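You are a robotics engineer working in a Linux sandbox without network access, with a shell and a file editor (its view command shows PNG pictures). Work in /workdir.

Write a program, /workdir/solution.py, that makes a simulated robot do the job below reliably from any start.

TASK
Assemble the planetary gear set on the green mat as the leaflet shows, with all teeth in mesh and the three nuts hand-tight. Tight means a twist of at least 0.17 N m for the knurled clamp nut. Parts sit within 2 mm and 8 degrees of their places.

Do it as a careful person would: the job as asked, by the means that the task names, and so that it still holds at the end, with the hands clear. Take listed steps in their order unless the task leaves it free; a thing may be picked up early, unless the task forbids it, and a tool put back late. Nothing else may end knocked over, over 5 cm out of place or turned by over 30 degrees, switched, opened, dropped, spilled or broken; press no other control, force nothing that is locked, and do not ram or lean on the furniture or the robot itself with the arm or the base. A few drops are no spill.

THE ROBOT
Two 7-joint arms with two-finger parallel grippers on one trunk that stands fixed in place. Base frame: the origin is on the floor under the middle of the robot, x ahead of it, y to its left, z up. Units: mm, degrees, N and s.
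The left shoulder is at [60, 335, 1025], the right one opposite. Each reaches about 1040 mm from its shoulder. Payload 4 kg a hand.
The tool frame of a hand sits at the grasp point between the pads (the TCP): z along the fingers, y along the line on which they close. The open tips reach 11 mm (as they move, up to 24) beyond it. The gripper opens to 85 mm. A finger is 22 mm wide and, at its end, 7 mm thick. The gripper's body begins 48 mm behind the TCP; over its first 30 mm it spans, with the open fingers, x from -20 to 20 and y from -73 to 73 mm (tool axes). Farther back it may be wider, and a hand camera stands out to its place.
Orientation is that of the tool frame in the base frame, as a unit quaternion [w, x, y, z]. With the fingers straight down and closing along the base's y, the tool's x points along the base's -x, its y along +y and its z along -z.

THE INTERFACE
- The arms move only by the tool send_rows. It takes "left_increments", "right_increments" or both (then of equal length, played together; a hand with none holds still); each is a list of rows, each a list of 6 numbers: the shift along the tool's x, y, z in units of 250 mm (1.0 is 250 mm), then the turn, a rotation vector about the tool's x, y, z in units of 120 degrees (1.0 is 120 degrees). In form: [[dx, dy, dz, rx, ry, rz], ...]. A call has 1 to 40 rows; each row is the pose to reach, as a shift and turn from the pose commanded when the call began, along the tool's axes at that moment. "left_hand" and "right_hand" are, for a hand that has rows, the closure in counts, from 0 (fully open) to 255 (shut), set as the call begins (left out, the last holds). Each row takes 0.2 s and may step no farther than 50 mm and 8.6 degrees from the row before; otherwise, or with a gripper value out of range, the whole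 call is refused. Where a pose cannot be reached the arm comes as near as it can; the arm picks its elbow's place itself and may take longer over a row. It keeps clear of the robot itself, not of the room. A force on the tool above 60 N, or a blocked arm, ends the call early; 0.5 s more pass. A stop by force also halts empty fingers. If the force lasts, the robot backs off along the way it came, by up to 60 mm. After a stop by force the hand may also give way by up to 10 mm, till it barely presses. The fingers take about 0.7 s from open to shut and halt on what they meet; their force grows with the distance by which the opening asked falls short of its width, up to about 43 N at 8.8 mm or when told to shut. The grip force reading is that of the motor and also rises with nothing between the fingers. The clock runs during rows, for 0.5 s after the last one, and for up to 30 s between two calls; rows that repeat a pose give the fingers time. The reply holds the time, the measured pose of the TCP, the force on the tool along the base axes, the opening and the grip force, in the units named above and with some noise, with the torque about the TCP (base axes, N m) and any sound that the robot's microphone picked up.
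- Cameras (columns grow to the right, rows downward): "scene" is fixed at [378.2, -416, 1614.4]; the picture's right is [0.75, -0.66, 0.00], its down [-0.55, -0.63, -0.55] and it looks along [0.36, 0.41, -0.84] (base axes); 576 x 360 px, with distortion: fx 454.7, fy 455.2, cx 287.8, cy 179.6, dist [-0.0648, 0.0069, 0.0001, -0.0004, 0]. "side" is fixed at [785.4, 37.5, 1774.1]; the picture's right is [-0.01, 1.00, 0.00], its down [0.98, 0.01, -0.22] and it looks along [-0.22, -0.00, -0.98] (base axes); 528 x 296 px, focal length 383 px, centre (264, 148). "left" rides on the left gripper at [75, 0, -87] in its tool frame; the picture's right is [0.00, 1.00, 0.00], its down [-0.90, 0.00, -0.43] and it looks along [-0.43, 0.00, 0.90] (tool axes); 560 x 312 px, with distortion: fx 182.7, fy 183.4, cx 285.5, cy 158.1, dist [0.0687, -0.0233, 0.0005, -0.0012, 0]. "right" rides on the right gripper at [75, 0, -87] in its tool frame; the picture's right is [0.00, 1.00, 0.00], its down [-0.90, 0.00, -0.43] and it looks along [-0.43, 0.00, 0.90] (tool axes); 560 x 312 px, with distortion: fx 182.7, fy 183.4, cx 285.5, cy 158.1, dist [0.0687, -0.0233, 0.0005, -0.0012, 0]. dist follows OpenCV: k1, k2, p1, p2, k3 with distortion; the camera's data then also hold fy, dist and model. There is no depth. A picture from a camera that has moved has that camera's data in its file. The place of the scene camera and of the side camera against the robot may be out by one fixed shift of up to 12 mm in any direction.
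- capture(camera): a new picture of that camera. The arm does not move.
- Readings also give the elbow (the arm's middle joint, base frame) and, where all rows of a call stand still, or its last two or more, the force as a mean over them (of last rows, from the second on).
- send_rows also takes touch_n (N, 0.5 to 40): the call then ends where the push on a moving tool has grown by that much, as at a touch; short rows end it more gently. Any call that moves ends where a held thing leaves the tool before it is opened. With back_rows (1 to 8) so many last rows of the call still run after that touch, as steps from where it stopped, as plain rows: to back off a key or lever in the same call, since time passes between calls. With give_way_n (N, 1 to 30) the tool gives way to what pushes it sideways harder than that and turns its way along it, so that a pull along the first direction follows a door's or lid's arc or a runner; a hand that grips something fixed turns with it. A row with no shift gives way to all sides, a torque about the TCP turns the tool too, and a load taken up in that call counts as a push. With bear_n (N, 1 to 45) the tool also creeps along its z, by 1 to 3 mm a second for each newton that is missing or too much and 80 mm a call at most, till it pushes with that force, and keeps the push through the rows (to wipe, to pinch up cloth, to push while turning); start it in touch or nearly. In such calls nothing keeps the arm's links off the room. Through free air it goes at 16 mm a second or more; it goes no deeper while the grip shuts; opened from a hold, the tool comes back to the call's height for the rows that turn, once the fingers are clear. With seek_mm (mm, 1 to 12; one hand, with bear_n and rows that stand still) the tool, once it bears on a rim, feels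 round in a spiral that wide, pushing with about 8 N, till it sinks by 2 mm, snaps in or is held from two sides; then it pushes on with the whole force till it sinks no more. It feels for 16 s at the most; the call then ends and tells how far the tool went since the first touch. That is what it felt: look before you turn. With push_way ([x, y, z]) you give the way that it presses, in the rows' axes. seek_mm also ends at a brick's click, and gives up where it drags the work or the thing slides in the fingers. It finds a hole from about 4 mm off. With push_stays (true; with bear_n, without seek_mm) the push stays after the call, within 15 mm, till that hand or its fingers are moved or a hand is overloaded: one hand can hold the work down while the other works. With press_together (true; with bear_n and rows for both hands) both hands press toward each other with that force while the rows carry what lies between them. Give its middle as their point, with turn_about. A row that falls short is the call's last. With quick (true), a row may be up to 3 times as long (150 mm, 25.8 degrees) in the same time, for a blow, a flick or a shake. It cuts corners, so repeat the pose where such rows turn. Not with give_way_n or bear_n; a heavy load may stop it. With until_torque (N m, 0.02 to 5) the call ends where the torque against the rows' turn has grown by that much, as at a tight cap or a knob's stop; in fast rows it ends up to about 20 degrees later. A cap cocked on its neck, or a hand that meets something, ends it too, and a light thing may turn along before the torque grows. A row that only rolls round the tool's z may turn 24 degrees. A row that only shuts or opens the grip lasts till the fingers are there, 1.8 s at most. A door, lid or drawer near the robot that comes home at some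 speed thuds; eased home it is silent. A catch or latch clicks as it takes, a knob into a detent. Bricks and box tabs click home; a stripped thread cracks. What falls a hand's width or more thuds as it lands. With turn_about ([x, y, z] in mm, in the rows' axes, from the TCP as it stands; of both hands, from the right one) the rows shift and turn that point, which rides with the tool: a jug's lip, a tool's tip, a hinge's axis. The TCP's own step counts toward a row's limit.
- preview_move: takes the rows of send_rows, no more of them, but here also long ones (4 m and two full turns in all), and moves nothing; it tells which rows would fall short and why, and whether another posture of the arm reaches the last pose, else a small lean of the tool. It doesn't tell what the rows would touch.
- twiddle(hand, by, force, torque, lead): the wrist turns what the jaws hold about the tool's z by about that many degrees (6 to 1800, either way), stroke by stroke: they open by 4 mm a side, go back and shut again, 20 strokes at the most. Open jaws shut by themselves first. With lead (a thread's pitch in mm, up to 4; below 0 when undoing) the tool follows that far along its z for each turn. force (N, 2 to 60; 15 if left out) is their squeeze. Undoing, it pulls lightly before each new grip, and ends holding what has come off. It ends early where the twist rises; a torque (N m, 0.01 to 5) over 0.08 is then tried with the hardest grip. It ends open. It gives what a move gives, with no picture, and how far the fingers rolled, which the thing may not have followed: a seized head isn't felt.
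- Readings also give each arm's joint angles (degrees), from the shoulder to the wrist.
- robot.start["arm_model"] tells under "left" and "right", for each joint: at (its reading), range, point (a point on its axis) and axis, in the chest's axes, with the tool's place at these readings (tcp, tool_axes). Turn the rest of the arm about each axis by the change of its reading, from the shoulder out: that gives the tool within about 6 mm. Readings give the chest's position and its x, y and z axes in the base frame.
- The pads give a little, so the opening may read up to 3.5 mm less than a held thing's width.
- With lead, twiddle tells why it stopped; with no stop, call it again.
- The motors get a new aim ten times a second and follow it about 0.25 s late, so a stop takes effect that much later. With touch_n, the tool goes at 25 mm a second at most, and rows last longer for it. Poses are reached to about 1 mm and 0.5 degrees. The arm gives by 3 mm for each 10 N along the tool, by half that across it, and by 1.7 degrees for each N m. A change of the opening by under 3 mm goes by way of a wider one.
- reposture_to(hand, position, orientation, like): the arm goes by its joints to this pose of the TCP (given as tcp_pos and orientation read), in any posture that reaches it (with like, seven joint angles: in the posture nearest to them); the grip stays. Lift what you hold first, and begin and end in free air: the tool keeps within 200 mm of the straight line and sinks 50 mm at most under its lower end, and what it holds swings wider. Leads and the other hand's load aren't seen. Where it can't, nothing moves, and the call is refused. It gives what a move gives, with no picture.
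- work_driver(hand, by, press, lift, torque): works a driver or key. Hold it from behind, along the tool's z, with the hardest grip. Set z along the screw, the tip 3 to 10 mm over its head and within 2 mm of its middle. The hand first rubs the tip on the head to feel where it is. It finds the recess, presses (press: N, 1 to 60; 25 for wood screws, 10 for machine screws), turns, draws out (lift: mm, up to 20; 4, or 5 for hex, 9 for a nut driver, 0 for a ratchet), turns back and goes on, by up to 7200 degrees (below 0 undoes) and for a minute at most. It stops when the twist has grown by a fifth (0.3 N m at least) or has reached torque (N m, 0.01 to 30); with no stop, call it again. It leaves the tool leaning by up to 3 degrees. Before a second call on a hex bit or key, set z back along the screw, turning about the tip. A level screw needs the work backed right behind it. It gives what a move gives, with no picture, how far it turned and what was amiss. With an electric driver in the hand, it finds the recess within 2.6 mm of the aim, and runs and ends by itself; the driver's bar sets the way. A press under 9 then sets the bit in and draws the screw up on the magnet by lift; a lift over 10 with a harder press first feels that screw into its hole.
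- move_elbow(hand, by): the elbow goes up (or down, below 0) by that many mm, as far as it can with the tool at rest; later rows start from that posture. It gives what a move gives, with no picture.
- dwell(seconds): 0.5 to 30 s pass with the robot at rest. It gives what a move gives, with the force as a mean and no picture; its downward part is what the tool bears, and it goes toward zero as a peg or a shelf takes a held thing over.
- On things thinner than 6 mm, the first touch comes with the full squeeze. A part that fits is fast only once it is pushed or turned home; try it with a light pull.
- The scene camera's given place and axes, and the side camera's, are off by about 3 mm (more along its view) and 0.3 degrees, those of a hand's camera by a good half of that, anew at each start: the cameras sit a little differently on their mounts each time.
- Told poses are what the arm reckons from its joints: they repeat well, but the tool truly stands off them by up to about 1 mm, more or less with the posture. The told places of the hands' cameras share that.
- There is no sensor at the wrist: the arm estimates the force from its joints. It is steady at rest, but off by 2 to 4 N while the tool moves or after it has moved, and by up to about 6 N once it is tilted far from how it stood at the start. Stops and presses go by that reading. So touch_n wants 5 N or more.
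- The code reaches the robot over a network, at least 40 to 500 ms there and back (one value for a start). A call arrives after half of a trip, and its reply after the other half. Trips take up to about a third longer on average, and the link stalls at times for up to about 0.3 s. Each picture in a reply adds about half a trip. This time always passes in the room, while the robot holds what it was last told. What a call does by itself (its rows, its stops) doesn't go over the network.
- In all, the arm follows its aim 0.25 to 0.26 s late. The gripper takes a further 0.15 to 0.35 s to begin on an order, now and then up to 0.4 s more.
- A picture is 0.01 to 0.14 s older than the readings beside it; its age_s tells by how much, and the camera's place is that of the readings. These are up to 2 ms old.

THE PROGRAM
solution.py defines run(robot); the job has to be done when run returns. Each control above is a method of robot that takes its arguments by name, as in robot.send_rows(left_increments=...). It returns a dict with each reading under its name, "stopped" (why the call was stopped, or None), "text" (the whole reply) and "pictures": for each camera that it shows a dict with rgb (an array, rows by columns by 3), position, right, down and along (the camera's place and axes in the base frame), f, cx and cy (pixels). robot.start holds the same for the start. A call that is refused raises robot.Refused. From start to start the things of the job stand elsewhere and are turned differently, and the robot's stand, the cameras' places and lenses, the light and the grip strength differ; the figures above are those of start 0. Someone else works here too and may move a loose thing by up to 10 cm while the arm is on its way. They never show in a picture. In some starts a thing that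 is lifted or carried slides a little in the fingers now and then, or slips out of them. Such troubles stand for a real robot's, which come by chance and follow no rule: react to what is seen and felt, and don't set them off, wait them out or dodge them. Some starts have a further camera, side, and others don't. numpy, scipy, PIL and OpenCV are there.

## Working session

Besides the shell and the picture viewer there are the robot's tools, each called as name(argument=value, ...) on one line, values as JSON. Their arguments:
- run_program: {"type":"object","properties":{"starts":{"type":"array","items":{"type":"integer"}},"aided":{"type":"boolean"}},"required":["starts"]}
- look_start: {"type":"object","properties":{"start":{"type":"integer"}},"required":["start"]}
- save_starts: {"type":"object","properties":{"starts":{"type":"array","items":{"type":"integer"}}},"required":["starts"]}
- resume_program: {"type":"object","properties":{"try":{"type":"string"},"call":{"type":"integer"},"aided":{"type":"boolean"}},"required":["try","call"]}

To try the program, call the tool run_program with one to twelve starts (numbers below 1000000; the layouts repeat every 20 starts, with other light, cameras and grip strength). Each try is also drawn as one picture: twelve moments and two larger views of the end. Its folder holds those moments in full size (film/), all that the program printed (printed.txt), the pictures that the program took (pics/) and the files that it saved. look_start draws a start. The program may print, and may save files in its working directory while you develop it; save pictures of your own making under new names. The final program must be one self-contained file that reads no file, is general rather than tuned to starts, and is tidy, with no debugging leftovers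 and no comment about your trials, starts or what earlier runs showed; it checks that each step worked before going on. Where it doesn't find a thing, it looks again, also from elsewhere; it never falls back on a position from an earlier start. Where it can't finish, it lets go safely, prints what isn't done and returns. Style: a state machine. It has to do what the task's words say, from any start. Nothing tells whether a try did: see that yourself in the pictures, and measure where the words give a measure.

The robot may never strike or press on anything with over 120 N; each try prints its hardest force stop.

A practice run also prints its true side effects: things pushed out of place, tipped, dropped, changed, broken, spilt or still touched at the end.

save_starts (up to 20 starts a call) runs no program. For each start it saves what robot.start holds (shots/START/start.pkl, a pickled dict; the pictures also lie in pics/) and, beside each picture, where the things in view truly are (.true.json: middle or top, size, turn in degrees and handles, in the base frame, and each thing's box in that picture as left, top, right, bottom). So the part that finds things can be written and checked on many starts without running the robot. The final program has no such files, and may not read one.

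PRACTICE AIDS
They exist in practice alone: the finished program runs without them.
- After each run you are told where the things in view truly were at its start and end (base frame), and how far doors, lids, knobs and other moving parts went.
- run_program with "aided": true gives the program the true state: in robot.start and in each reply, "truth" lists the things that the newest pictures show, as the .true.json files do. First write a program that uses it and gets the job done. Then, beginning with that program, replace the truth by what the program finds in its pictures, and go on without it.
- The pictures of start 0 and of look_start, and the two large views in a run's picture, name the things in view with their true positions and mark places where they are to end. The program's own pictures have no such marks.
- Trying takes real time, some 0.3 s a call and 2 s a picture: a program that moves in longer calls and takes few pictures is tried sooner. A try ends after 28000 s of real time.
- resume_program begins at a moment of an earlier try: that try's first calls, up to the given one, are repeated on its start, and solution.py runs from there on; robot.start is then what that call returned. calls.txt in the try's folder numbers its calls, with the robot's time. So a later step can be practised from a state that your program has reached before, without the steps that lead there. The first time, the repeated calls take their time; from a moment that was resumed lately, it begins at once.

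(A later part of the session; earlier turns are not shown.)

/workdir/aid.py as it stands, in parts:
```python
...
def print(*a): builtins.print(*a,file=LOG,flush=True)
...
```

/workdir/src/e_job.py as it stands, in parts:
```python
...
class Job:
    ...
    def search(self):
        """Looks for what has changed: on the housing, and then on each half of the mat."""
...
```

```bash
cd /workdir; for s in 14 16; do echo == $s; grep " 11 [lr] " runs/030_start$s/log.txt | grep -v "settle" | sed 's/ q \[[^]]*\]//' | cut -c1-215; done
```

```text
== 14
507 t932 11 l approach/travel tcp [ 55.9 155.1  -8.8] F [-0.8 -0.2  0.3] Tz 0.16 w 62.3 att [ 0. 25.  0.] true [ 60.8 158.8 -59.3] tilt 0 yaw -167.0  
509 t936 11 l approach/travel tcp [ 56.2 153.3  -9.2] F [-0.3 -0.7  0.2] Tz 0.12 w 62.3 att [ 0. 22.  0.] true [ 60.8 158.8 -59.3] tilt 0 yaw -167.0  
512 t940 11 l grasp tcp [ 56.4 152.6 -25.4] F [-1.1  0.2  0.3] Tz 0.04 w 56.5 att [21. 22.  0.] true [ 60.8 158.8 -59.3] tilt 0 yaw -167.0  
516 t945 11 l grasp/set_fingers tcp [ 56.4 152.9 -25.4] F [-0.8  0.3 -0.1] Tz -0.02 w 39.6 att [21. 22.  0.] true [ 60.8 158.8 -59.3] tilt 0 yaw -167.0  
517 t946 11 l carry/ferry held [ 60.  154.7 -50.9] F [-1.5 -0.1 -2.6] Tz 0.05 w 39.6 att [21. 22.  0.] true [ 60.8 158.8 -51.3] tilt 0 yaw -167.0 t-e [ 0.9  4.1 -0.4]  
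518 t949 11 l carry/ferry held [ 0.2 -0.  32.8] F [-0.6  0.2 -1.2] Tz -0.03 w 38.9 att [21. 22.  0.] true [ 2.8  2.8 31.7] tilt 1 yaw 146.0 t-e [ 2.7  2.8 -1.1]  
525 t960 11 l insert held [ 1.2 -0.1 17.3] F [-1.6 -0.1  0.8] Tz 0.03 w 38.9 att [-21.  22.   0.] true [ 3.8  2.8 16.7] tilt 1 yaw 146.0 t-e [ 2.7  2.9 -0.6] STOP 
526 t961 11 l insert held [ 0.5  0.2 19.9] F [-0.7 -0.8 -1.9] Tz -0.14 w 38.9 att [-21.  22.  -0.] true [ 3.8  2.8 18.7] tilt 1 yaw 146.0 t-e [ 3.4  2.6 -1.2]  
527 t962 11 l insert held [-0.3  0.3 20.8] F [-0.4 -0.6 -1.9] Tz -0.12 w 38.9 att [-22.  22.  -0.] true [ 2.8  3.8 19.7] tilt 1 yaw 146.0 t-e [ 3.2  3.5 -1.1]  
528 t965 11 l insert held [-0.1  0.4 17.2] F [-0.3 -0.3  0.9] Tz 0.16 w 38.9 att [-21.  22.   0.] true [ 2.8  2.8 16.7] tilt 1 yaw 146.0 t-e [ 3.   2.4 -0.5] STOP 
529 t966 11 l insert held [-1.3  0.6 19.4] F [-0.8 -0.5 -1.8] Tz 0.08 w 38.9 att [-21.  22.  -1.] true [ 1.8  3.8 18.7] tilt 1 yaw 146.0 t-e [ 3.1  3.2 -0.7]  
530 t967 11 l insert held [ 0.6 -0.7 20.7] F [-1.3 -0.3 -1.7] Tz -0.08 w 38.9 att [-21.  22.  -0.] true [ 3.8  2.8 19.7] tilt 1 yaw 145.0 t-e [ 3.2  3.5 -1. ]  
534 t973 11 l insert held [ 0.1 -1.2 17.5] F [-2.   0.1  0.7] Tz 0.03 w 38.9 att [-22.  22.   0.] true [ 3.8  1.8 16.7] tilt 1 yaw 145.0 t-e [ 3.8  3.  -0.8] STOP 
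535 t974 11 l insert held [ 0.4  0.  20.1] F [-1.4 -0.4 -1.2] Tz 0.08 w 38.9 att [-22.  22.  -0.] true [ 3.8  2.8 19.7] tilt 1 yaw 145.0 t-e [ 3.4  2.8 -0.4]  
536 t975 11 l insert held [-0.7 -0.7 20.5] F [-0.7  0.1 -1.4] Tz 0.02 w 38.9 att [-22.  22.  -0.] true [ 2.8  1.8 19.7] tilt 1 yaw 146.0 t-e [ 3.6  2.5 -0.8]  
540 t981 11 l insert held [ 0.6 -0.9 16.8] F [-1.8  0.4  1.2] Tz 0.17 w 38.9 att [-20.  22.   0.] true [ 3.8  1.8 16.7] tilt 1 yaw 147.0 t-e [ 3.3  2.7 -0. ] STOP 
541 t982 11 l insert held [-0.5 -0.2 19.5] F [-1.   0.6 -1.9] Tz 0.13 w 38.9 att [-19.  23.   1.] true [ 2.8  2.8 18.7] tilt 1 yaw 147.0 t-e [ 3.3  3.  -0.8]  
542 t983 11 l insert held [ 0.5  0.1 20.2] F [-1.8  0.4 -1.1] Tz 0.07 w 38.9 att [-19.  22.   0.] true [ 3.8  2.8 19.7] tilt 1 yaw 143.0 t-e [ 3.3  2.7 -0.5]  
543 t986 11 l insert held [ 1.1 -0.3 17.3] F [-0.8 -0.7  0.6] Tz 0.12 w 38.9 att [-23.  22.   0.] true [ 3.8  2.8 16.7] tilt 0 yaw 143.0 t-e [ 2.7  3.1 -0.6] STOP 
544 t987 11 l insert held [ 0.1  0.1 20. ] F [-1.3  0.  -1.9] Tz 0.04 w 38.9 att [-23.  22.  -1.] true [ 2.8  2.8 19.7] tilt 0 yaw 143.0 t-e [ 2.7  2.7 -0.3]  
545 t988 11 l insert held [ 0.1  0.5 20.2] F [-1.2 -1.2 -1.9] Tz -0.01 w 38.9 att [-24.  22.  -1.] true [ 2.8  3.8 19.7] tilt 1 yaw 147.0 t-e [ 2.8  3.3 -0.5]  
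546 t991 11 l insert held [ 0.6  0.3 16.4] F [ 0.1 -0.6  0.9] Tz 0.17 w 38.9 att [-19.  22.   0.] true [ 3.8  2.8 15.7] tilt 1 yaw 147.0 t-e [ 3.2  2.5 -0.7] STOP 
547 t992 11 l insert held [-0.5  0.7 19. ] F [-0.3 -0.1 -2.1] Tz 0.12 w 38.9 att [-18.  22.   1.] true [ 1.8  3.8 18.7] tilt 2 yaw 147.0 t-e [ 2.3  3.1 -0.2]  
548 t993 11 l insert held [ 0.5 -1.  20.2] F [-0.8  0.3 -1.9] Tz 0.05 w 38.9 att [-18.  22.   1.] true [ 3.8  1.8 19.7] tilt 1 yaw 145.0 t-e [ 3.3  2.8 -0.5]  
552 t999 11 l insert held [ 0.3 -1.3 16.8] F [-1.2  0.3  0. ] Tz 0.03 w 38.9 att [-21.  22.   0.] true [ 2.8  1.8 16.7] tilt 1 yaw 144.0 t-e [ 2.6  3.1 -0.1] STOP 
553 t1000 11 l insert held [-0.7 -1.2 19.6] F [-0.7  0.4 -1.9] Tz 0.15 w 38.9 att [-22.  22.  -0.] true [ 2.8  1.8 19.7] tilt 1 yaw 144.0 t-e [3.5 3.  0.1]  
554 t1001 11 l insert held [-0.9  1.  20.3] F [-1.1 -0.1 -1.6] Tz 0.10 w 38.9 att [-22.  22.  -0.] true [ 1.8  3.8 19.7] tilt 1 yaw 145.0 t-e [ 2.7  2.8 -0.6]  
558 t1007 11 l insert held [-0.2 -1.  16.9] F [-1.5 -0.6  0.6] Tz 0.08 w 38.9 att [-21.  22.   0.] true [ 2.8  1.8 16.7] tilt 1 yaw 145.0 t-e [ 3.1  2.8 -0.2] STOP 
559 t1008 11 l insert held [-0.7  0.6 19.5] F [-1.2 -1.1 -1.5] Tz 0.15 w 38.9 att [-21.  22.  -0.] true [ 1.8  3.8 19.7] tilt 1 yaw 145.0 t-e [2.6 3.2 0.2]  
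560 t1009 11 l insert held [ 1.1 -0.8 20.3] F [-1.9 -0.4 -1.2] Tz 0.01 w 38.9 att [-21.  22.  -0.] true [ 3.8  1.8 19.7] tilt 1 yaw 144.0 t-e [ 2.8  2.6 -0.5]  
563 t1014 11 l insert held [ 1.6 -0.9 17.1] F [-2.  -0.6  1.7] Tz 0.08 w 38.9 att [-22.  22.   0.] true [ 4.8  1.8 16.7] tilt 0 yaw 143.0 t-e [ 3.3  2.7 -0.4] STOP 
564 t1015 11 l insert held [ 1.3 -0.9 19.5] F [-1.  -0.8 -1.5] Tz -0.03 w 38.9 att [-22.  22.   0.] true [ 3.8  1.8 19.7] tilt 1 yaw 143.0 t-e [2.5 2.7 0.3]  
565 t1016 11 l insert held [-1.3 -0.3 21.4] F [ 0.4 -0.7 -1.9] Tz 0.03 w 38.9 att [-22.  22.  -0.] true [ 1.8  2.8 20.7] tilt 0 yaw 145.0 t-e [ 3.1  3.1 -0.7]  
567 t1020 11 l insert held [-0.5 -1.1 16.6] F [-1.  -0.7  0.6] Tz 0.08 w 38.9 att [-20.  22.   0.] true [ 1.8  1.8 16.7] tilt 1 yaw 145.0 t-e [2.3 2.9 0.2] STOP 
568 t1021 11 l insert held [-1.6 -0.5 18.7] F [-1.3 -0.1 -2.1] Tz 0.01 w 38.9 att [-19.  23.   1.] true [ 0.8  2.8 18.7] tilt 1 yaw 145.0 t-e [2.4 3.3 0. ]  
569 t1022 11 l insert held [ 1.4  0.2 20.5] F [-1.5 -0.2 -1.3] Tz -0.19 w 38.9 att [-19.  22.   1.] true [ 3.8  2.8 20.7] tilt 1 yaw 143.0 t-e [2.4 2.6 0.2]  
571 t1026 11 l insert held [ 1.2  0.2 16.9] F [-1.4 -0.7  0.5] Tz -0.02 w 38.5 att [-23.  22.   0.] true [ 3.8  2.8 16.7] tilt 0 yaw 143.0 t-e [ 2.6  2.6 -0.2] STOP 
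572 t1027 11 l insert held [ 1.   0.6 19.6] F [-1.4 -0.4 -2. ] Tz 0.04 w 38.5 att [-23.  22.  -1.] true [ 3.8  3.8 19.7] tilt 0 yaw 143.0 t-e [2.8 3.2 0.1]  
573 t1028 11 l insert held [ 0.3  0.9 20.3] F [-1.1 -0.1 -1.8] Tz 0.10 w 38.5 att [-23.  22.  -1.] true [ 2.8  3.8 20.7] tilt 0 yaw 146.0 t-e [2.5 2.9 0.4]  
575 t1032 11 l insert held [ 1.   1.3 16. ] F [-0.6  0.   0.3] Tz 0.15 w 38.9 att [-19.  22.   0.] true [ 2.8  4.8 16.7] tilt 1 yaw 147.0 t-e [1.8 3.5 0.8] STOP 
576 t1033 11 l insert held [-1.1  0.7 18.5] F [-1.2 -0.3 -2.1] Tz -0.05 w 38.9 att [-19.  23.  -0.] true [ 0.8  3.8 18.7] tilt 1 yaw 146.0 t-e [2.  3.1 0.2]  
577 t1034 11 l insert held [ 0.7 -0.3 19.3] F [-2.   0.  -2.2] Tz 0.13 w 38.9 att [-20.  22.  -0.] true [ 3.8  2.8 19.7] tilt 2 yaw 145.0 t-e [3.1 3.1 0.4]  
580 t1038 11 l insert held [ 0.6 -1.5 16.5] F [-2.2  0.4  1.3] Tz 0.25 w 38.9 att [-21.  22.   0.] true [ 3.8  1.8 16.7] tilt 1 yaw 144.0 t-e [3.2 3.3 0.2] STOP 
581 t1040 11 l insert held [ 0.4 -1.3 19. ] F [-1.4 -0.1 -1.8] Tz 0.12 w 38.9 att [-21.  22.   0.] true [ 3.8  1.8 19.7] tilt 1 yaw 145.0 t-e [3.4 3.1 0.7]  
582 t1041 11 l insert held [ 0.4  0.9 19.9] F [-0.7 -0.7 -1.2] Tz 0.19 w 38.9 att [-21.  22.   0.] true [ 2.8  3.8 19.7] tilt 0 yaw 145.0 t-e [ 2.5  2.9 -0.1]  
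583 t1043 11 l insert held [ 0.9  1.5 16.4] F [0.2 0.2 0.8] Tz 0.22 w 38.9 att [-21.  22.   0.] true [ 3.8  4.8 16.7] tilt 1 yaw 145.0 t-e [2.9 3.3 0.3] STOP 
584 t1044 11 l insert held [ 0.   1.5 18.7] F [ 0.3 -0.6 -2.4] Tz 0.07 w 38.9 att [-20.  22.   1.] true [ 2.8  4.8 18.7] tilt 1 yaw 145.0 t-e [2.8 3.3 0.1]  
585 t1045 11 l insert held [ 0.2 -1.8 20.6] F [-0.3  0.6 -1.5] Tz 0.03 w 38.9 att [-20.  22.   1.] true [ 2.8  0.8 20.7] tilt 1 yaw 143.0 t-e [2.6 2.6 0.1]  
589 t1051 11 l insert held [ 0.5 -1.8 16.6] F [ 0.  -1.3  1.3] Tz 0.06 w 38.9 att [-22.  22.   0.] true [ 2.8  0.8 16.7] tilt 0 yaw 143.0 t-e [2.4 2.6 0.1] STOP 
590 t1052 11 l recover/rest held [-0.5 -1.4 16.6] F [-1.1 -1.1  0.6] Tz 0.08 w 38.9 att [-23.  22.  -1.] true [ 1.8  1.8 16.7] tilt 0 yaw 143.0 t-e [2.3 3.2 0.1]  
591 t1055 11 l recover held [-0.  -0.9 41.2] F [-0.8 -0.6 -3.3] Tz -0.05 w 38.9 att [-23.  22.  -1.] true [ 2.8  1.8 41.7] tilt 0 yaw 143.0 t-e [2.9 2.7 0.5]  
592 t1056 11 l set_down/ferry held [ 0.2 -0.9 32. ] F [-0.8 -1.4 -2.2] Tz 0.04 w 38.9 att [-23.  22.  -1.] true [ 2.8  1.8 32.7] tilt 0 yaw 143.0 t-e [2.7 2.7 0.7]  
593 t1060 11 l set_down/ferry held [ -89.6 -269.3  -51.3] F [-0.9 -0.8 -1.9] Tz 0.07 w 38.9 att [-23.  22.  -1.] true [ -86.2 -267.2  -51.3] tilt 1 yaw 136.0 t-e [3.5 2.1 0. ]  
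594 t1063 11 l set_down held [ -88.7 -270.3  -59.7] F [-1.  -0.8  0.8] Tz 0.05 w 38.9 att [-30.  22.   0.] true [ -85.2 -268.2  -59.3] tilt 0 yaw 135.0 t-e [3.5 2.1 0.4] STOP 
595 t1065 11 l set_down/let_go tcp [ -92.9 -267.8  -26.1] F [-0.5 -0.4  0.2] Tz 0.02 w 49.3 att [-30.  22.  -0.] true [ -85.2 -268.2  -59.3] tilt 0 yaw 135.0  
596 t1067 11 l set_down/let_go tcp [ -93.  -267.9    4.5] F [-0.7 -1.3 -0.8] Tz 0.17 w 49.3 att [-30.  22.  -0.] true [ -85.2 -268.2  -59.3] tilt 0 yaw 135.0  
597 t1072 11 l sight/use/park/travel tcp [-223.9  360.9  170.3] F [-0.8  0.  -0.1] Tz 0.13 w 85.3 att [-30.  22.  -0.] true [ -85.2 -268.2  -59.3] tilt 0 yaw 135.0  
602 t1080 11 r approach/travel tcp [ -94.1 -271.5   -8.2] F [-0.2  3.2  0.1] Tz -0.15 w 61.9 att [ 0. 25.  0.] true [ -85.6 -269.2  -59.6] tilt 0 yaw 135.0  
607 t1086 11 r grasp tcp [ -93.6 -271.5  -26.6] F [ 2.   2.6 -0.8] Tz 0.07 w 56.2 att [ 0. 22.  0.] true [ -85.6 -269.2  -59.6] tilt 0 yaw 135.0  
608 t1088 11 r grasp/set_fingers tcp [ -93.5 -271.5  -26.3] F [ 1.6  0.6 -0.4] Tz 0.09 w 38.9 att [ 0. 22.  0.] true [ -85.6 -269.2  -59.6] tilt 0 yaw 135.0  
609 t1089 11 r carry/ferry held [ -88.  -271.2  -49.9] F [-0.8  1.4 -1.9] Tz -0.12 w 38.9 att [ 0. 22.  0.] true [ -85.6 -269.2  -50.6] tilt 0 yaw 135.0 t-e [ 2.4  2.  -0.7]  
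610 t1093 11 r carry/ferry held [ 0.1 -0.8 32.8] F [ 0.5  2.3 -1. ] Tz -0.19 w 38.9 att [ 0. 22.  0.] true [ 2.4  1.8 32.4] tilt 0 yaw 150.0 t-e [ 2.3  2.6 -0.4]  
617 t1106 11 r insert held [0.2 0.  0. ] F [-0.8  2.7  3.7] Tz -0.37 w 38.9 att [15. 22.  0.] true [ 2.4  2.8 -0.6] tilt 0 yaw 150.0 t-e [ 2.2  2.7 -0.6]  
618 t1108 11 r release/let_go tcp [-5.3 -1.  34. ] F [1.5 2.5 0. ] Tz -0.14 w 46.4 att [15. 22.  0.] true [ 1.4  2.8 -0.6] tilt 0 yaw 150.0  
619 t1110 11 r release/let_go tcp [-5.4 -1.3 64.2] F [ 0.4  2.  -1.1] Tz 0.03 w 46.4 att [15. 22.  0.] true [ 1.4  2.8 -0.6] tilt 0 yaw 150.0  
== 16
490 t921 11 l approach/travel tcp [ 56.1 170.8  -9.3] F [-0.1  1.1 -0.4] Tz 0.04 w 62.4 att [ 0. 25.  0.] true [ 60.9 174.1 -58. ] tilt 0 yaw -170.0  
492 t925 11 l approach/travel tcp [ 56.3 168.2  -9. ] F [ 1.2  0.5 -1.2] Tz -0.13 w 62.4 att [-0. 22.  0.] true [ 60.9 174.1 -58. ] tilt 0 yaw -170.0  
496 t930 11 l grasp tcp [ 56.8 168.3 -26.2] F [-0.1  0.3  0.1] Tz 0.13 w 56.4 att [20. 22.  0.] true [ 60.9 174.1 -58. ] tilt 0 yaw -170.0  
499 t934 11 l grasp/set_fingers tcp [ 56.2 168.4 -25.2] F [-0.1  0.  -0.5] Tz 0.08 w 39.2 att [20. 22.  0.] true [ 60.9 174.1 -58. ] tilt 0 yaw -170.0  
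500 t935 11 l carry/ferry held [ 60.5 170.4 -51. ] F [ 0.   0.4 -1.7] Tz -0.02 w 39.2 att [20. 22.  0.] true [ 60.9 174.1 -50. ] tilt 0 yaw -170.0 t-e [0.5 3.7 1. ]  
501 t938 11 l carry/ferry held [-0.1 -0.  31.3] F [-0.6 -0.1 -2.7] Tz -0.01 w 38.8 att [20. 22.  0.] true [ 1.9  3.1 32. ] tilt 1 yaw 146.0 t-e [2.  3.1 0.7]  
508 t950 11 l insert held [ 0.8 -0.6 13.4] F [ 2.1  0.1 -1. ] Tz 0.14 w 38.8 att [-20.  22.   0.] true [ 1.9  2.1 17. ] tilt 1 yaw 147.0 t-e [1.2 2.7 3.6] STOP 
509 t951 11 l insert held [-0.7  0.2 15.6] F [ 0.6 -0.1 -2.6] Tz -0.09 w 38.8 att [-19.  22.   0.] true [ 0.9  3.1 19. ] tilt 1 yaw 146.0 t-e [1.6 2.9 3.4]  
510 t952 11 l insert held [-0.2 -0.  17.7] F [ 0.5 -0.5 -2.6] Tz -0.11 w 38.8 att [-21.  22.  -0.] true [ 0.9  3.1 21. ] tilt 1 yaw 146.0 t-e [1.2 3.1 3.2]  
512 t956 11 l insert held [ 0.  -1.2 14. ] F [ 0.5 -1.7 -1.1] Tz 0.10 w 38.8 att [-19.  22.   0.] true [ 1.9  1.1 17. ] tilt 2 yaw 146.0 t-e [1.9 2.3 2.9] STOP 
513 t957 11 l insert held [-0.8  0.3 16.3] F [ 1.1  0.8 -3.3] Tz -0.02 w 38.8 att [-20.  22.  -0.] true [ 0.9  3.1 20. ] tilt 1 yaw 146.0 t-e [1.7 2.8 3.7]  
514 t958 11 l insert held [ 0.6 -0.4 16.8] F [ 0.8 -0.1 -3.5] Tz -0.13 w 38.8 att [-19.  22.   1.] true [ 1.9  2.1 20. ] tilt 1 yaw 145.0 t-e [1.4 2.5 3.2]  
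515 t961 11 l insert held [ 0.9 -1.4 14.5] F [-1.3 -0.5 -1. ] Tz -0.04 w 38.8 att [-21.  22.   0.] true [ 2.9  1.1 18. ] tilt 1 yaw 145.0 t-e [2.  2.4 3.5] STOP 
516 t962 11 l insert held [ 1.2 -0.2 17.1] F [-1.1  0.  -2.7] Tz 0.04 w 38.8 att [-21.  22.  -0.] true [ 2.9  3.1 20. ] tilt 1 yaw 145.0 t-e [1.8 3.3 2.9]  
517 t963 11 l insert held [-0.2 -0.4 17.6] F [-1.1 -0.5 -2.8] Tz 0.01 w 38.8 att [-22.  22.  -1.] true [ 1.9  2.1 21. ] tilt 1 yaw 147.0 t-e [2.1 2.5 3.4]  
518 t966 11 l insert held [ 0.2 -1.3 13.9] F [-1.   0.2 -1.2] Tz -0.02 w 38.8 att [-19.  22.   0.] true [ 1.9  1.1 17. ] tilt 2 yaw 147.0 t-e [1.8 2.4 3.1] STOP 
519 t967 11 l insert held [-1.2 -0.2 16.3] F [-0.9  0.6 -2.8] Tz -0.01 w 38.8 att [-19.  23.  -0.] true [ 0.9  2.1 20. ] tilt 1 yaw 147.0 t-e [2.2 2.3 3.7]  
520 t968 11 l insert held [ 0.9  0.2 17.6] F [-1.3  0.6 -3.2] Tz 0.09 w 38.8 att [-18.  22.   1.] true [ 2.9  3.1 21. ] tilt 1 yaw 144.0 t-e [2.  2.8 3.3]  
524 t974 11 l insert held [ 1.   0.  14.8] F [-1.6  0.2 -2.1] Tz 0.25 w 38.8 att [-22.  22.   0.] true [ 2.9  3.1 18. ] tilt 0 yaw 143.0 t-e [2.  3.1 3.2] STOP 
525 t975 11 l insert held [ 0.2  0.2 17.3] F [-0.2 -0.3 -2.6] Tz 0.15 w 38.8 att [-22.  22.  -0.] true [ 1.9  3.1 21. ] tilt 0 yaw 143.0 t-e [1.8 2.9 3.7]  
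526 t976 11 l insert held [-0.2  1.1 17.9] F [-0.3 -0.2 -3.1] Tz 0.04 w 38.8 att [-22.  22.  -1.] true [ 1.9  4.1 21. ] tilt 0 yaw 147.0 t-e [2.2 3.  3.1]  
529 t981 11 l insert held [ 1.  -0.2 13. ] F [-0.4  0.4 -0.1] Tz 0.14 w 38.8 att [-18.  22.   0.] true [ 2.9  2.1 16. ] tilt 0 yaw 148.0 t-e [1.9 2.3 2.9] STOP 
530 t982 11 l insert held [-0.9  0.1 15.1] F [-0.6 -0.3 -2. ] Tz 0.08 w 38.8 att [-17.  22.   1.] true [ 0.9  3.1 18. ] tilt 0 yaw 147.0 t-e [1.8 3.  2.9]  
531 t983 11 l insert held [ 1.3 -0.1 17.1] F [-0.3 -0.5 -1.6] Tz -0.01 w 38.8 att [-18.  22.   0.] true [ 2.9  2.1 21. ] tilt 0 yaw 145.0 t-e [1.7 2.1 3.8]  
535 t989 11 l insert held [ 0.  -1.3 14.3] F [-0.7 -0.7 -0.9] Tz 0.24 w 38.8 att [-20.  22.   0.] true [ 1.9  1.1 18. ] tilt 1 yaw 146.0 t-e [1.9 2.4 3.6] STOP 
536 t990 11 l insert held [-0.6 -0.8 16.9] F [-0.7 -0.2 -2.7] Tz 0.02 w 38.8 att [-19.  22.   0.] true [ 0.9  2.1 20. ] tilt 1 yaw 145.0 t-e [1.5 2.9 3. ]  
537 t991 11 l insert held [-1.   0.1 17.5] F [ 0.  -0.1 -3.1] Tz 0.12 w 38.8 att [-20.  22.   1.] true [-0.1  3.1 21. ] tilt 1 yaw 146.0 t-e [0.9 3.  3.5]  
538 t994 11 l insert held [-0.8  0.  14.5] F [-0.3  0.7 -0.4] Tz 0.06 w 38.8 att [-19.  22.   0.] true [ 0.9  3.1 18. ] tilt 0 yaw 146.0 t-e [1.7 3.1 3.5] STOP 
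539 t995 11 l insert held [-0.8  0.2 17.1] F [ 0.   0.  -2.6] Tz 0.09 w 38.8 att [-20.  22.  -1.] true [ 0.9  3.1 20. ] tilt 0 yaw 146.0 t-e [1.7 2.9 2.9]  
540 t996 11 l insert held [ 1.3  0.2 17.5] F [ 0.1  0.3 -2.3] Tz 0.00 w 38.8 att [-20.  22.  -1.] true [ 2.9  3.1 21. ] tilt 0 yaw 144.0 t-e [1.7 2.9 3.5]  
544 t1002 11 l insert held [ 1.3 -1.2 14.7] F [ 0.   0.6 -0.2] Tz -0.02 w 38.8 att [-21.  22.   0.] true [ 2.9  2.1 18. ] tilt 0 yaw 144.0 t-e [1.6 3.3 3.3] STOP 
545 t1003 11 l insert held [ 0.1 -0.4 17.2] F [-0.1  0.4 -2.3] Tz -0.06 w 38.8 att [-21.  22.   0.] true [ 1.9  2.1 21. ] tilt 0 yaw 144.0 t-e [1.8 2.5 3.8]  
546 t1004 11 l insert held [-0.7 -1.1 18.1] F [-0.2  0.1 -2.8] Tz -0.08 w 38.8 att [-21.  22.   0.] true [ 0.9  2.1 22. ] tilt 0 yaw 147.0 t-e [1.6 3.2 3.9]  
549 t1009 11 l insert held [ 0.2 -1.2 13.5] F [ 0.3 -1.1 -1.2] Tz 0.14 w 38.8 att [-19.  22.   0.] true [ 1.9  2.1 17. ] tilt 2 yaw 147.0 t-e [1.8 3.3 3.5] STOP 
550 t1010 11 l insert held [-0.9 -1.2 16.5] F [ 0.8 -0.9 -2.3] Tz -0.01 w 38.8 att [-18.  23.   0.] true [ 0.9  2.1 20. ] tilt 1 yaw 147.0 t-e [1.8 3.3 3.5]  
551 t1011 11 l insert held [ 1.7  1.1 15.9] F [ 0.5 -0.7 -3.1] Tz 0.06 w 38.8 att [-19.  22.  -0.] true [ 2.9  4.1 20. ] tilt 1 yaw 144.0 t-e [1.3 2.9 4.1]  
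555 t1017 11 l insert held [ 1.2  0.6 14.7] F [-0.4  0.8  0.2] Tz 0.04 w 38.8 att [-22.  22.   0.] true [ 2.9  3.1 18. ] tilt 0 yaw 143.0 t-e [1.7 2.4 3.3] STOP 
556 t1018 11 l insert held [ 1.3  0.6 17. ] F [-0.1  1.1 -2.1] Tz 0.11 w 38.8 att [-21.  22.   1.] true [ 2.9  3.1 21. ] tilt 0 yaw 143.0 t-e [1.7 2.4 4. ]  
557 t1019 11 l insert held [-0.7  1.2 18.4] F [ 0.7  0.2 -1.4] Tz 0.01 w 38.8 att [-21.  22.   1.] true [ 0.9  4.1 22. ] tilt 0 yaw 147.0 t-e [1.7 2.8 3.6]  
558 t1022 11 l insert held [ 0.9 -0.2 13.2] F [ 1.1 -0.6 -1.3] Tz 0.11 w 38.8 att [-18.  22.   0.] true [ 1.9  3.1 17. ] tilt 0 yaw 148.0 t-e [1.1 3.3 3.8] STOP 
559 t1024 11 l insert held [-1.4  0.8 15.1] F [-0.2  1.6 -2.1] Tz -0.02 w 38.8 att [-18.  23.  -0.] true [-0.1  3.1 19. ] tilt 0 yaw 147.0 t-e [1.4 2.2 3.9]  
560 t1025 11 l insert held [ 1.3 -1.  17.2] F [-0.1  1.4 -1.9] Tz -0.11 w 38.8 att [-18.  22.  -0.] true [ 2.9  2.1 21. ] tilt 0 yaw 145.0 t-e [1.7 3.1 3.8]  
563 t1029 11 l insert held [ 1.3 -1.6 14.4] F [-1.   0.6  0. ] Tz -0.13 w 38.8 att [-20.  22.   0.] true [ 2.9  1.1 18. ] tilt 1 yaw 145.0 t-e [1.7 2.6 3.5] STOP 
564 t1030 11 l insert held [ 0.8 -1.3 17.1] F [-0.9  0.6 -2.2] Tz 0.03 w 38.8 att [-19.  22.   1.] true [ 1.9  1.1 21. ] tilt 1 yaw 145.0 t-e [1.1 2.4 3.9]  
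565 t1032 11 l insert held [ 0.2  0.5 16.6] F [-1.4 -0.2 -1.9] Tz 0.17 w 38.8 att [-19.  22.   1.] true [ 1.9  3.1 20. ] tilt 0 yaw 146.0 t-e [1.7 2.6 3.4]  
569 t1038 11 l insert held [ 1.2  0.5 14.4] F [-0.5 -0.1 -1. ] Tz -0.01 w 38.4 att [-19.  22.   0.] true [ 2.9  3.1 18. ] tilt 0 yaw 146.0 t-e [1.7 2.5 3.6] STOP 
570 t1038 11 l insert held [ 0.1  0.6 17.5] F [-0.3 -0.7 -2.9] Tz -0.06 w 38.4 att [-20.  22.  -0.] true [ 1.9  3.1 21. ] tilt 0 yaw 146.0 t-e [1.8 2.4 3.5]  
571 t1040 11 l insert held [-0.2 -1.4 16.7] F [-0.1  0.6 -3.3] Tz 0.09 w 38.4 att [-20.  22.  -0.] true [ 1.9  1.1 20. ] tilt 0 yaw 144.0 t-e [2.1 2.4 3.3]  
572 t1042 11 l insert held [-0.1 -1.6 14.4] F [-0.8  1.2 -0.7] Tz 0.05 w 38.4 att [-21.  22.   0.] true [ 1.9  1.1 18. ] tilt 1 yaw 145.0 t-e [2.  2.7 3.6] STOP 
573 t1044 11 l recover/rest held [-0.1 -1.5 14.5] F [-0.1 -1.1 -1.5] Tz -0.01 w 38.4 att [-21.  22.   0.] true [ 0.9  1.1 18. ] tilt 0 yaw 145.0 t-e [1.1 2.6 3.5]  
574 t1046 11 l recover held [-0.3 -0.6 39.2] F [ 0.   0.2 -2.4] Tz -0.12 w 38.4 att [-21.  22.  -0.] true [ 0.9  2.1 43. ] tilt 1 yaw 145.0 t-e [1.2 2.7 3.8]  
575 t1047 11 l set_down/ferry held [-0.6 -0.7 31.6] F [-0.3  1.3 -2.2] Tz 0.00 w 38.4 att [-21.  22.  -0.] true [ 0.9  2.1 35. ] tilt 1 yaw 144.0 t-e [1.5 2.8 3.4]  
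576 t1051 11 l set_down/ferry held [ -92.2 -268.6  -50.3] F [ 0.7  1.1 -1.8] Tz 0.03 w 38.4 att [-21.  22.  -0.] true [ -90.1 -266.9  -47. ] tilt 0 yaw 135.0 t-e [2.1 1.7 3.3]  
577 t1054 11 l set_down held [ -91.6 -269.3  -61.6] F [0.6 1.8 4.2] Tz 0.01 w 38.4 att [-30.  22.   0.] true [ -89.1 -266.9  -58. ] tilt 0 yaw 135.0 t-e [2.5 2.3 3.6]  
578 t1056 11 l set_down/let_go tcp [ -95.9 -266.   -27.9] F [ 0.8  1.3 -0.3] Tz -0.09 w 48.4 att [-30.  22.   0.] true [ -89.1 -266.9  -58. ] tilt 0 yaw 135.0  
579 t1058 11 l set_down/let_go tcp [ -96.3 -266.3    1.6] F [-0.7  0.5 -1.7] Tz -0.03 w 48.4 att [-30.  22.   0.] true [ -89.1 -266.9  -58. ] tilt 0 yaw 135.0  
580 t1063 11 l sight/use/park/travel tcp [-222.4  361.9  173.2] F [-0.5  0.1  0.3] Tz 0.02 w 85.2 att [-30.  22.   0.] true [ -89.1 -266.9  -58. ] tilt 0 yaw 135.0  
585 t1071 11 r approach/travel tcp [ -97.6 -268.9   -9.4] F [ 0.7 -0.9  0.3] Tz 0.22 w 62.0 att [ 0. 25.  0.] true [ -89.8 -266.7  -59.7] tilt 0 yaw 135.0  
590 t1077 11 r grasp tcp [ -97.  -269.4  -27.8] F [ 0.7 -1.5 -0.7] Tz 0.19 w 56.0 att [-0. 22.  0.] true [ -89.8 -266.7  -59.7] tilt 0 yaw 135.0  
592 t1080 11 r grasp/set_fingers tcp [ -98.1 -269.3  -27.7] F [ 0.  -1.5  0.6] Tz 0.11 w 38.8 att [-0. 22.  0.] true [ -89.8 -266.7  -59.7] tilt 0 yaw 135.0  
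593 t1081 11 r carry/ferry held [ -92.6 -269.8  -48.3] F [-0.5 -0.4 -2.5] Tz 0.16 w 38.4 att [-0. 22.  0.] true [ -89.8 -266.7  -47.7] tilt 0 yaw 135.0 t-e [2.8 3.1 0.6]  
594 t1085 11 r carry/ferry held [-2.   1.4 32.6] F [-1.  -1.  -0.4] Tz 0.20 w 38.4 att [-0. 22.  0.] true [ 0.2  5.3 33.3] tilt 0 yaw 150.0 t-e [2.2 3.8 0.7]  
596 t1092 11 r insert held [ 0.5 -0.  -1.7] F [ 0.3 -2.   2.4] Tz 0.30 w 38.4 att [15. 22.  0.] true [ 2.2  3.3 -0.7] tilt 0 yaw 150.0 t-e [1.7 3.3 1. ]  
597 t1094 11 r release/let_go tcp [-4.6 -1.4 32.8] F [ 1.1 -0.4 -1. ] Tz 0.10 w 45.2 att [15. 22.  0.] true [ 2.2  4.3 -0.7] tilt 0 yaw 150.0  
598 t1096 11 r release/let_go tcp [-5.1 -1.5 63. ] F [ 1.1 -1.8 -0.2] Tz 0.22 w 45.2 att [15. 22.  0.] true [ 2.2  4.3 -0.7] tilt 0 yaw 150.0  
```

```bash
cd /workdir; cat > nuts.py <<'E'
import sys,re,glob
for f in sorted(sum([glob.glob('runs/%s*/log.txt'%a) for a in sys.argv[1:]],[])):
    print(f)
    for d in (12,13,14):
        L=[l for l in open(f) if re.match(r'\d+ t\d+ %d l (insert|catch_thread|tighten) '%d,l) and ' yaw ' in l]
        if not L: continue
        y=lambda l:float(re.search(r'yaw (\S+)',l).group(1))
        y0=y([l for l in L if 'insert' in l][-1]); o=[]
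        for l in L:
            m=re.search(r'(STOP)? (\d+\.\d)$',l.rstrip('\n'))
            w=float(re.search(r' w (\S+)',l).group(1))
            if m and 'tighten' in l: o.append('%d%s'%((y0-y(l)+180)%360-180,'S' if 'STOP' in l else ''))
            elif 'tighten' in l and w<26: o.append('[%d%s Tz%s]'%((y0-y(l)+180)%360-180,'S' if 'STOP' in l else '',re.search(r'Tz (\S+)',l).group(1)))
        print('  ',d,' '.join(o[3:]))
E
python3 nuts.py 030; for s in 12 14 15 16; do grep " 11 [lr] " runs/030_start$s/log.txt | grep "set_fingers\|carry/ferry" | head -3| sed 's/.* w /w /; s/ q \[[^]]*\]//' | cut -c1-120; done; grep -B3 -A2 "no longer" runs/030_start16/log.txt | cut -c1-200; grep -h "spot planet pin 3" runs/030_*/log.txt
```

```text
runs/030_start12/log.txt
   12 58 19S [20S Tz0.05]
   13 60 19S [19 Tz0.09] 20S [20S Tz0.00]
   14 90 19S [20 Tz0.19] 20S [20S Tz0.02]
runs/030_start14/log.txt
   12 56 18S [18S Tz-0.02]
   13 58 17S [18 Tz0.15] 18S [18S Tz-0.08]
   14 90 18S [18S Tz-0.11]
runs/030_start15/log.txt
   12 61 20S [23S Tz-0.14]
   13 60 18S [23S Tz-0.12]
   14 94 22S [24S Tz-0.37]
runs/030_start16/log.txt
   12 55 16 18 20 21 21S [21 Tz-0.06] 22 [22 Tz0.02] 23 [23 Tz-0.15] 23S [23 Tz-0.08]
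   13 57 16 17S [17 Tz-0.08] 19 [19 Tz-0.04] 20 [20 Tz0.03] 21 [21 Tz0.01] 22S [22 Tz-0.03]
   14 98 19S [19 Tz0.03] 21 [21 Tz0.02] 22 [23 Tz0.09] 23S [23 Tz-0.05]
w 39.6 att [23. 22.  0.] true [ 61.3 168.2 -58.8] tilt 0 yaw -164.0  
w 39.6 att [23. 22.  0.] true [ 60.3 168.2 -49.8] tilt 0 yaw -164.0 t-e [-0.5  3.1  0.5]  
w 39.6 att [23. 22.  0.] true [ 2.3  3.2 32.2] tilt 0 yaw 150.0 t-e [2.3 3.2 0.7]  
w 39.6 att [21. 22.  0.] true [ 60.8 158.8 -59.3] tilt 0 yaw -167.0  
w 39.6 att [21. 22.  0.] true [ 60.8 158.8 -51.3] tilt 0 yaw -167.0 t-e [ 0.9  4.1 -0.4]  
w 38.9 att [21. 22.  0.] true [ 2.8  2.8 31.7] tilt 1 yaw 146.0 t-e [ 2.7  2.8 -1.1]  
w 38.7 att [16. 22.  0.] true [ 58.3 188.4 -59.2] tilt 0 yaw -178.0  
w 38.7 att [16. 22.  0.] true [ 58.3 189.4 -50.2] tilt 0 yaw -177.0 t-e [-0.5  3.4  0.2]  
w 38.7 att [16. 22.  0.] true [ 1.3  2.4 30.8] tilt 0 yaw 150.0 t-e [ 2.1  2.5 -0.7]  
w 39.2 att [20. 22.  0.] true [ 60.9 174.1 -58. ] tilt 0 yaw -170.0  
w 39.2 att [20. 22.  0.] true [ 60.9 174.1 -50. ] tilt 0 yaw -170.0 t-e [0.5 3.7 1. ]  
w 38.8 att [20. 22.  0.] true [ 1.9  3.1 32. ] tilt 1 yaw 146.0 t-e [2.  3.1 0.7]  
   spot planet pin 2  0.69 [ 0.5 -0.5  0. ]
129 t290 1 r approach/travel tcp [ -47.  -135.5   56. ] F [ 0.   0.8 -0.2] Tz 0.01 w 33.5 att [ 0. 25.  0.] q [ 18  50 -11  78  32  34 -47] true [ -43.5 -134.9  -20.7] tilt 0 yaw -13.0  
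   spot planet pin 3  0.62 [-0.5  0.   0. ]
planet pin: it is no longer where it was seen
131 t291 1 r recover/rest tcp [ -46.9 -135.6   55.9] F [-0.1  0.4 -0.1] Tz 0.03 w 33.5 att [ 0. 22.  0.] q [ 18  50 -11  78  32  34 -47] true [ -43.5 -134.9  -20.7] tilt 0 yaw -13.0  
132 t293 1 r recover/let_go tcp [ -46.9 -135.6   55.9] F [ 0.   0.4 -0.2] Tz 0.08 w 40.8 att [ 0. 22. -0.] q [ 18  50 -11  78  32  34 -47] true [ -43.5 -134.9  -20.7] tilt 0 yaw -13.0  
   spot planet pin 3  0.61 [-0.5 -0.5  0. ]
   spot planet pin 3  0.71 [-0.5  0.   0. ]
   spot planet pin 3  0.59 [-0.5 -0.5  0. ]
   spot planet pin 3  0.63 [-0.5  0.   0. ]
   spot planet pin 3  0.74 [-0.5  0.   0. ]
   spot planet pin 3  0.63 [-0.5  0.   0. ]
   spot planet pin 3  0.69 [0. 0. 0.]
   spot planet pin 3  0.84 [-0.5 -0.5  0. ]
   spot planet pin 3  0.79 [0. 0. 0.]
   spot planet pin 3  0.62 [-0.5  0.   0. ]
   spot planet pin 3  0.64 [-0.5  0.   0. ]
   spot planet pin 3  0.85 [-0.5  0.   0. ]
   spot planet pin 3  0.79 [-0.5  0.   0. ]
```

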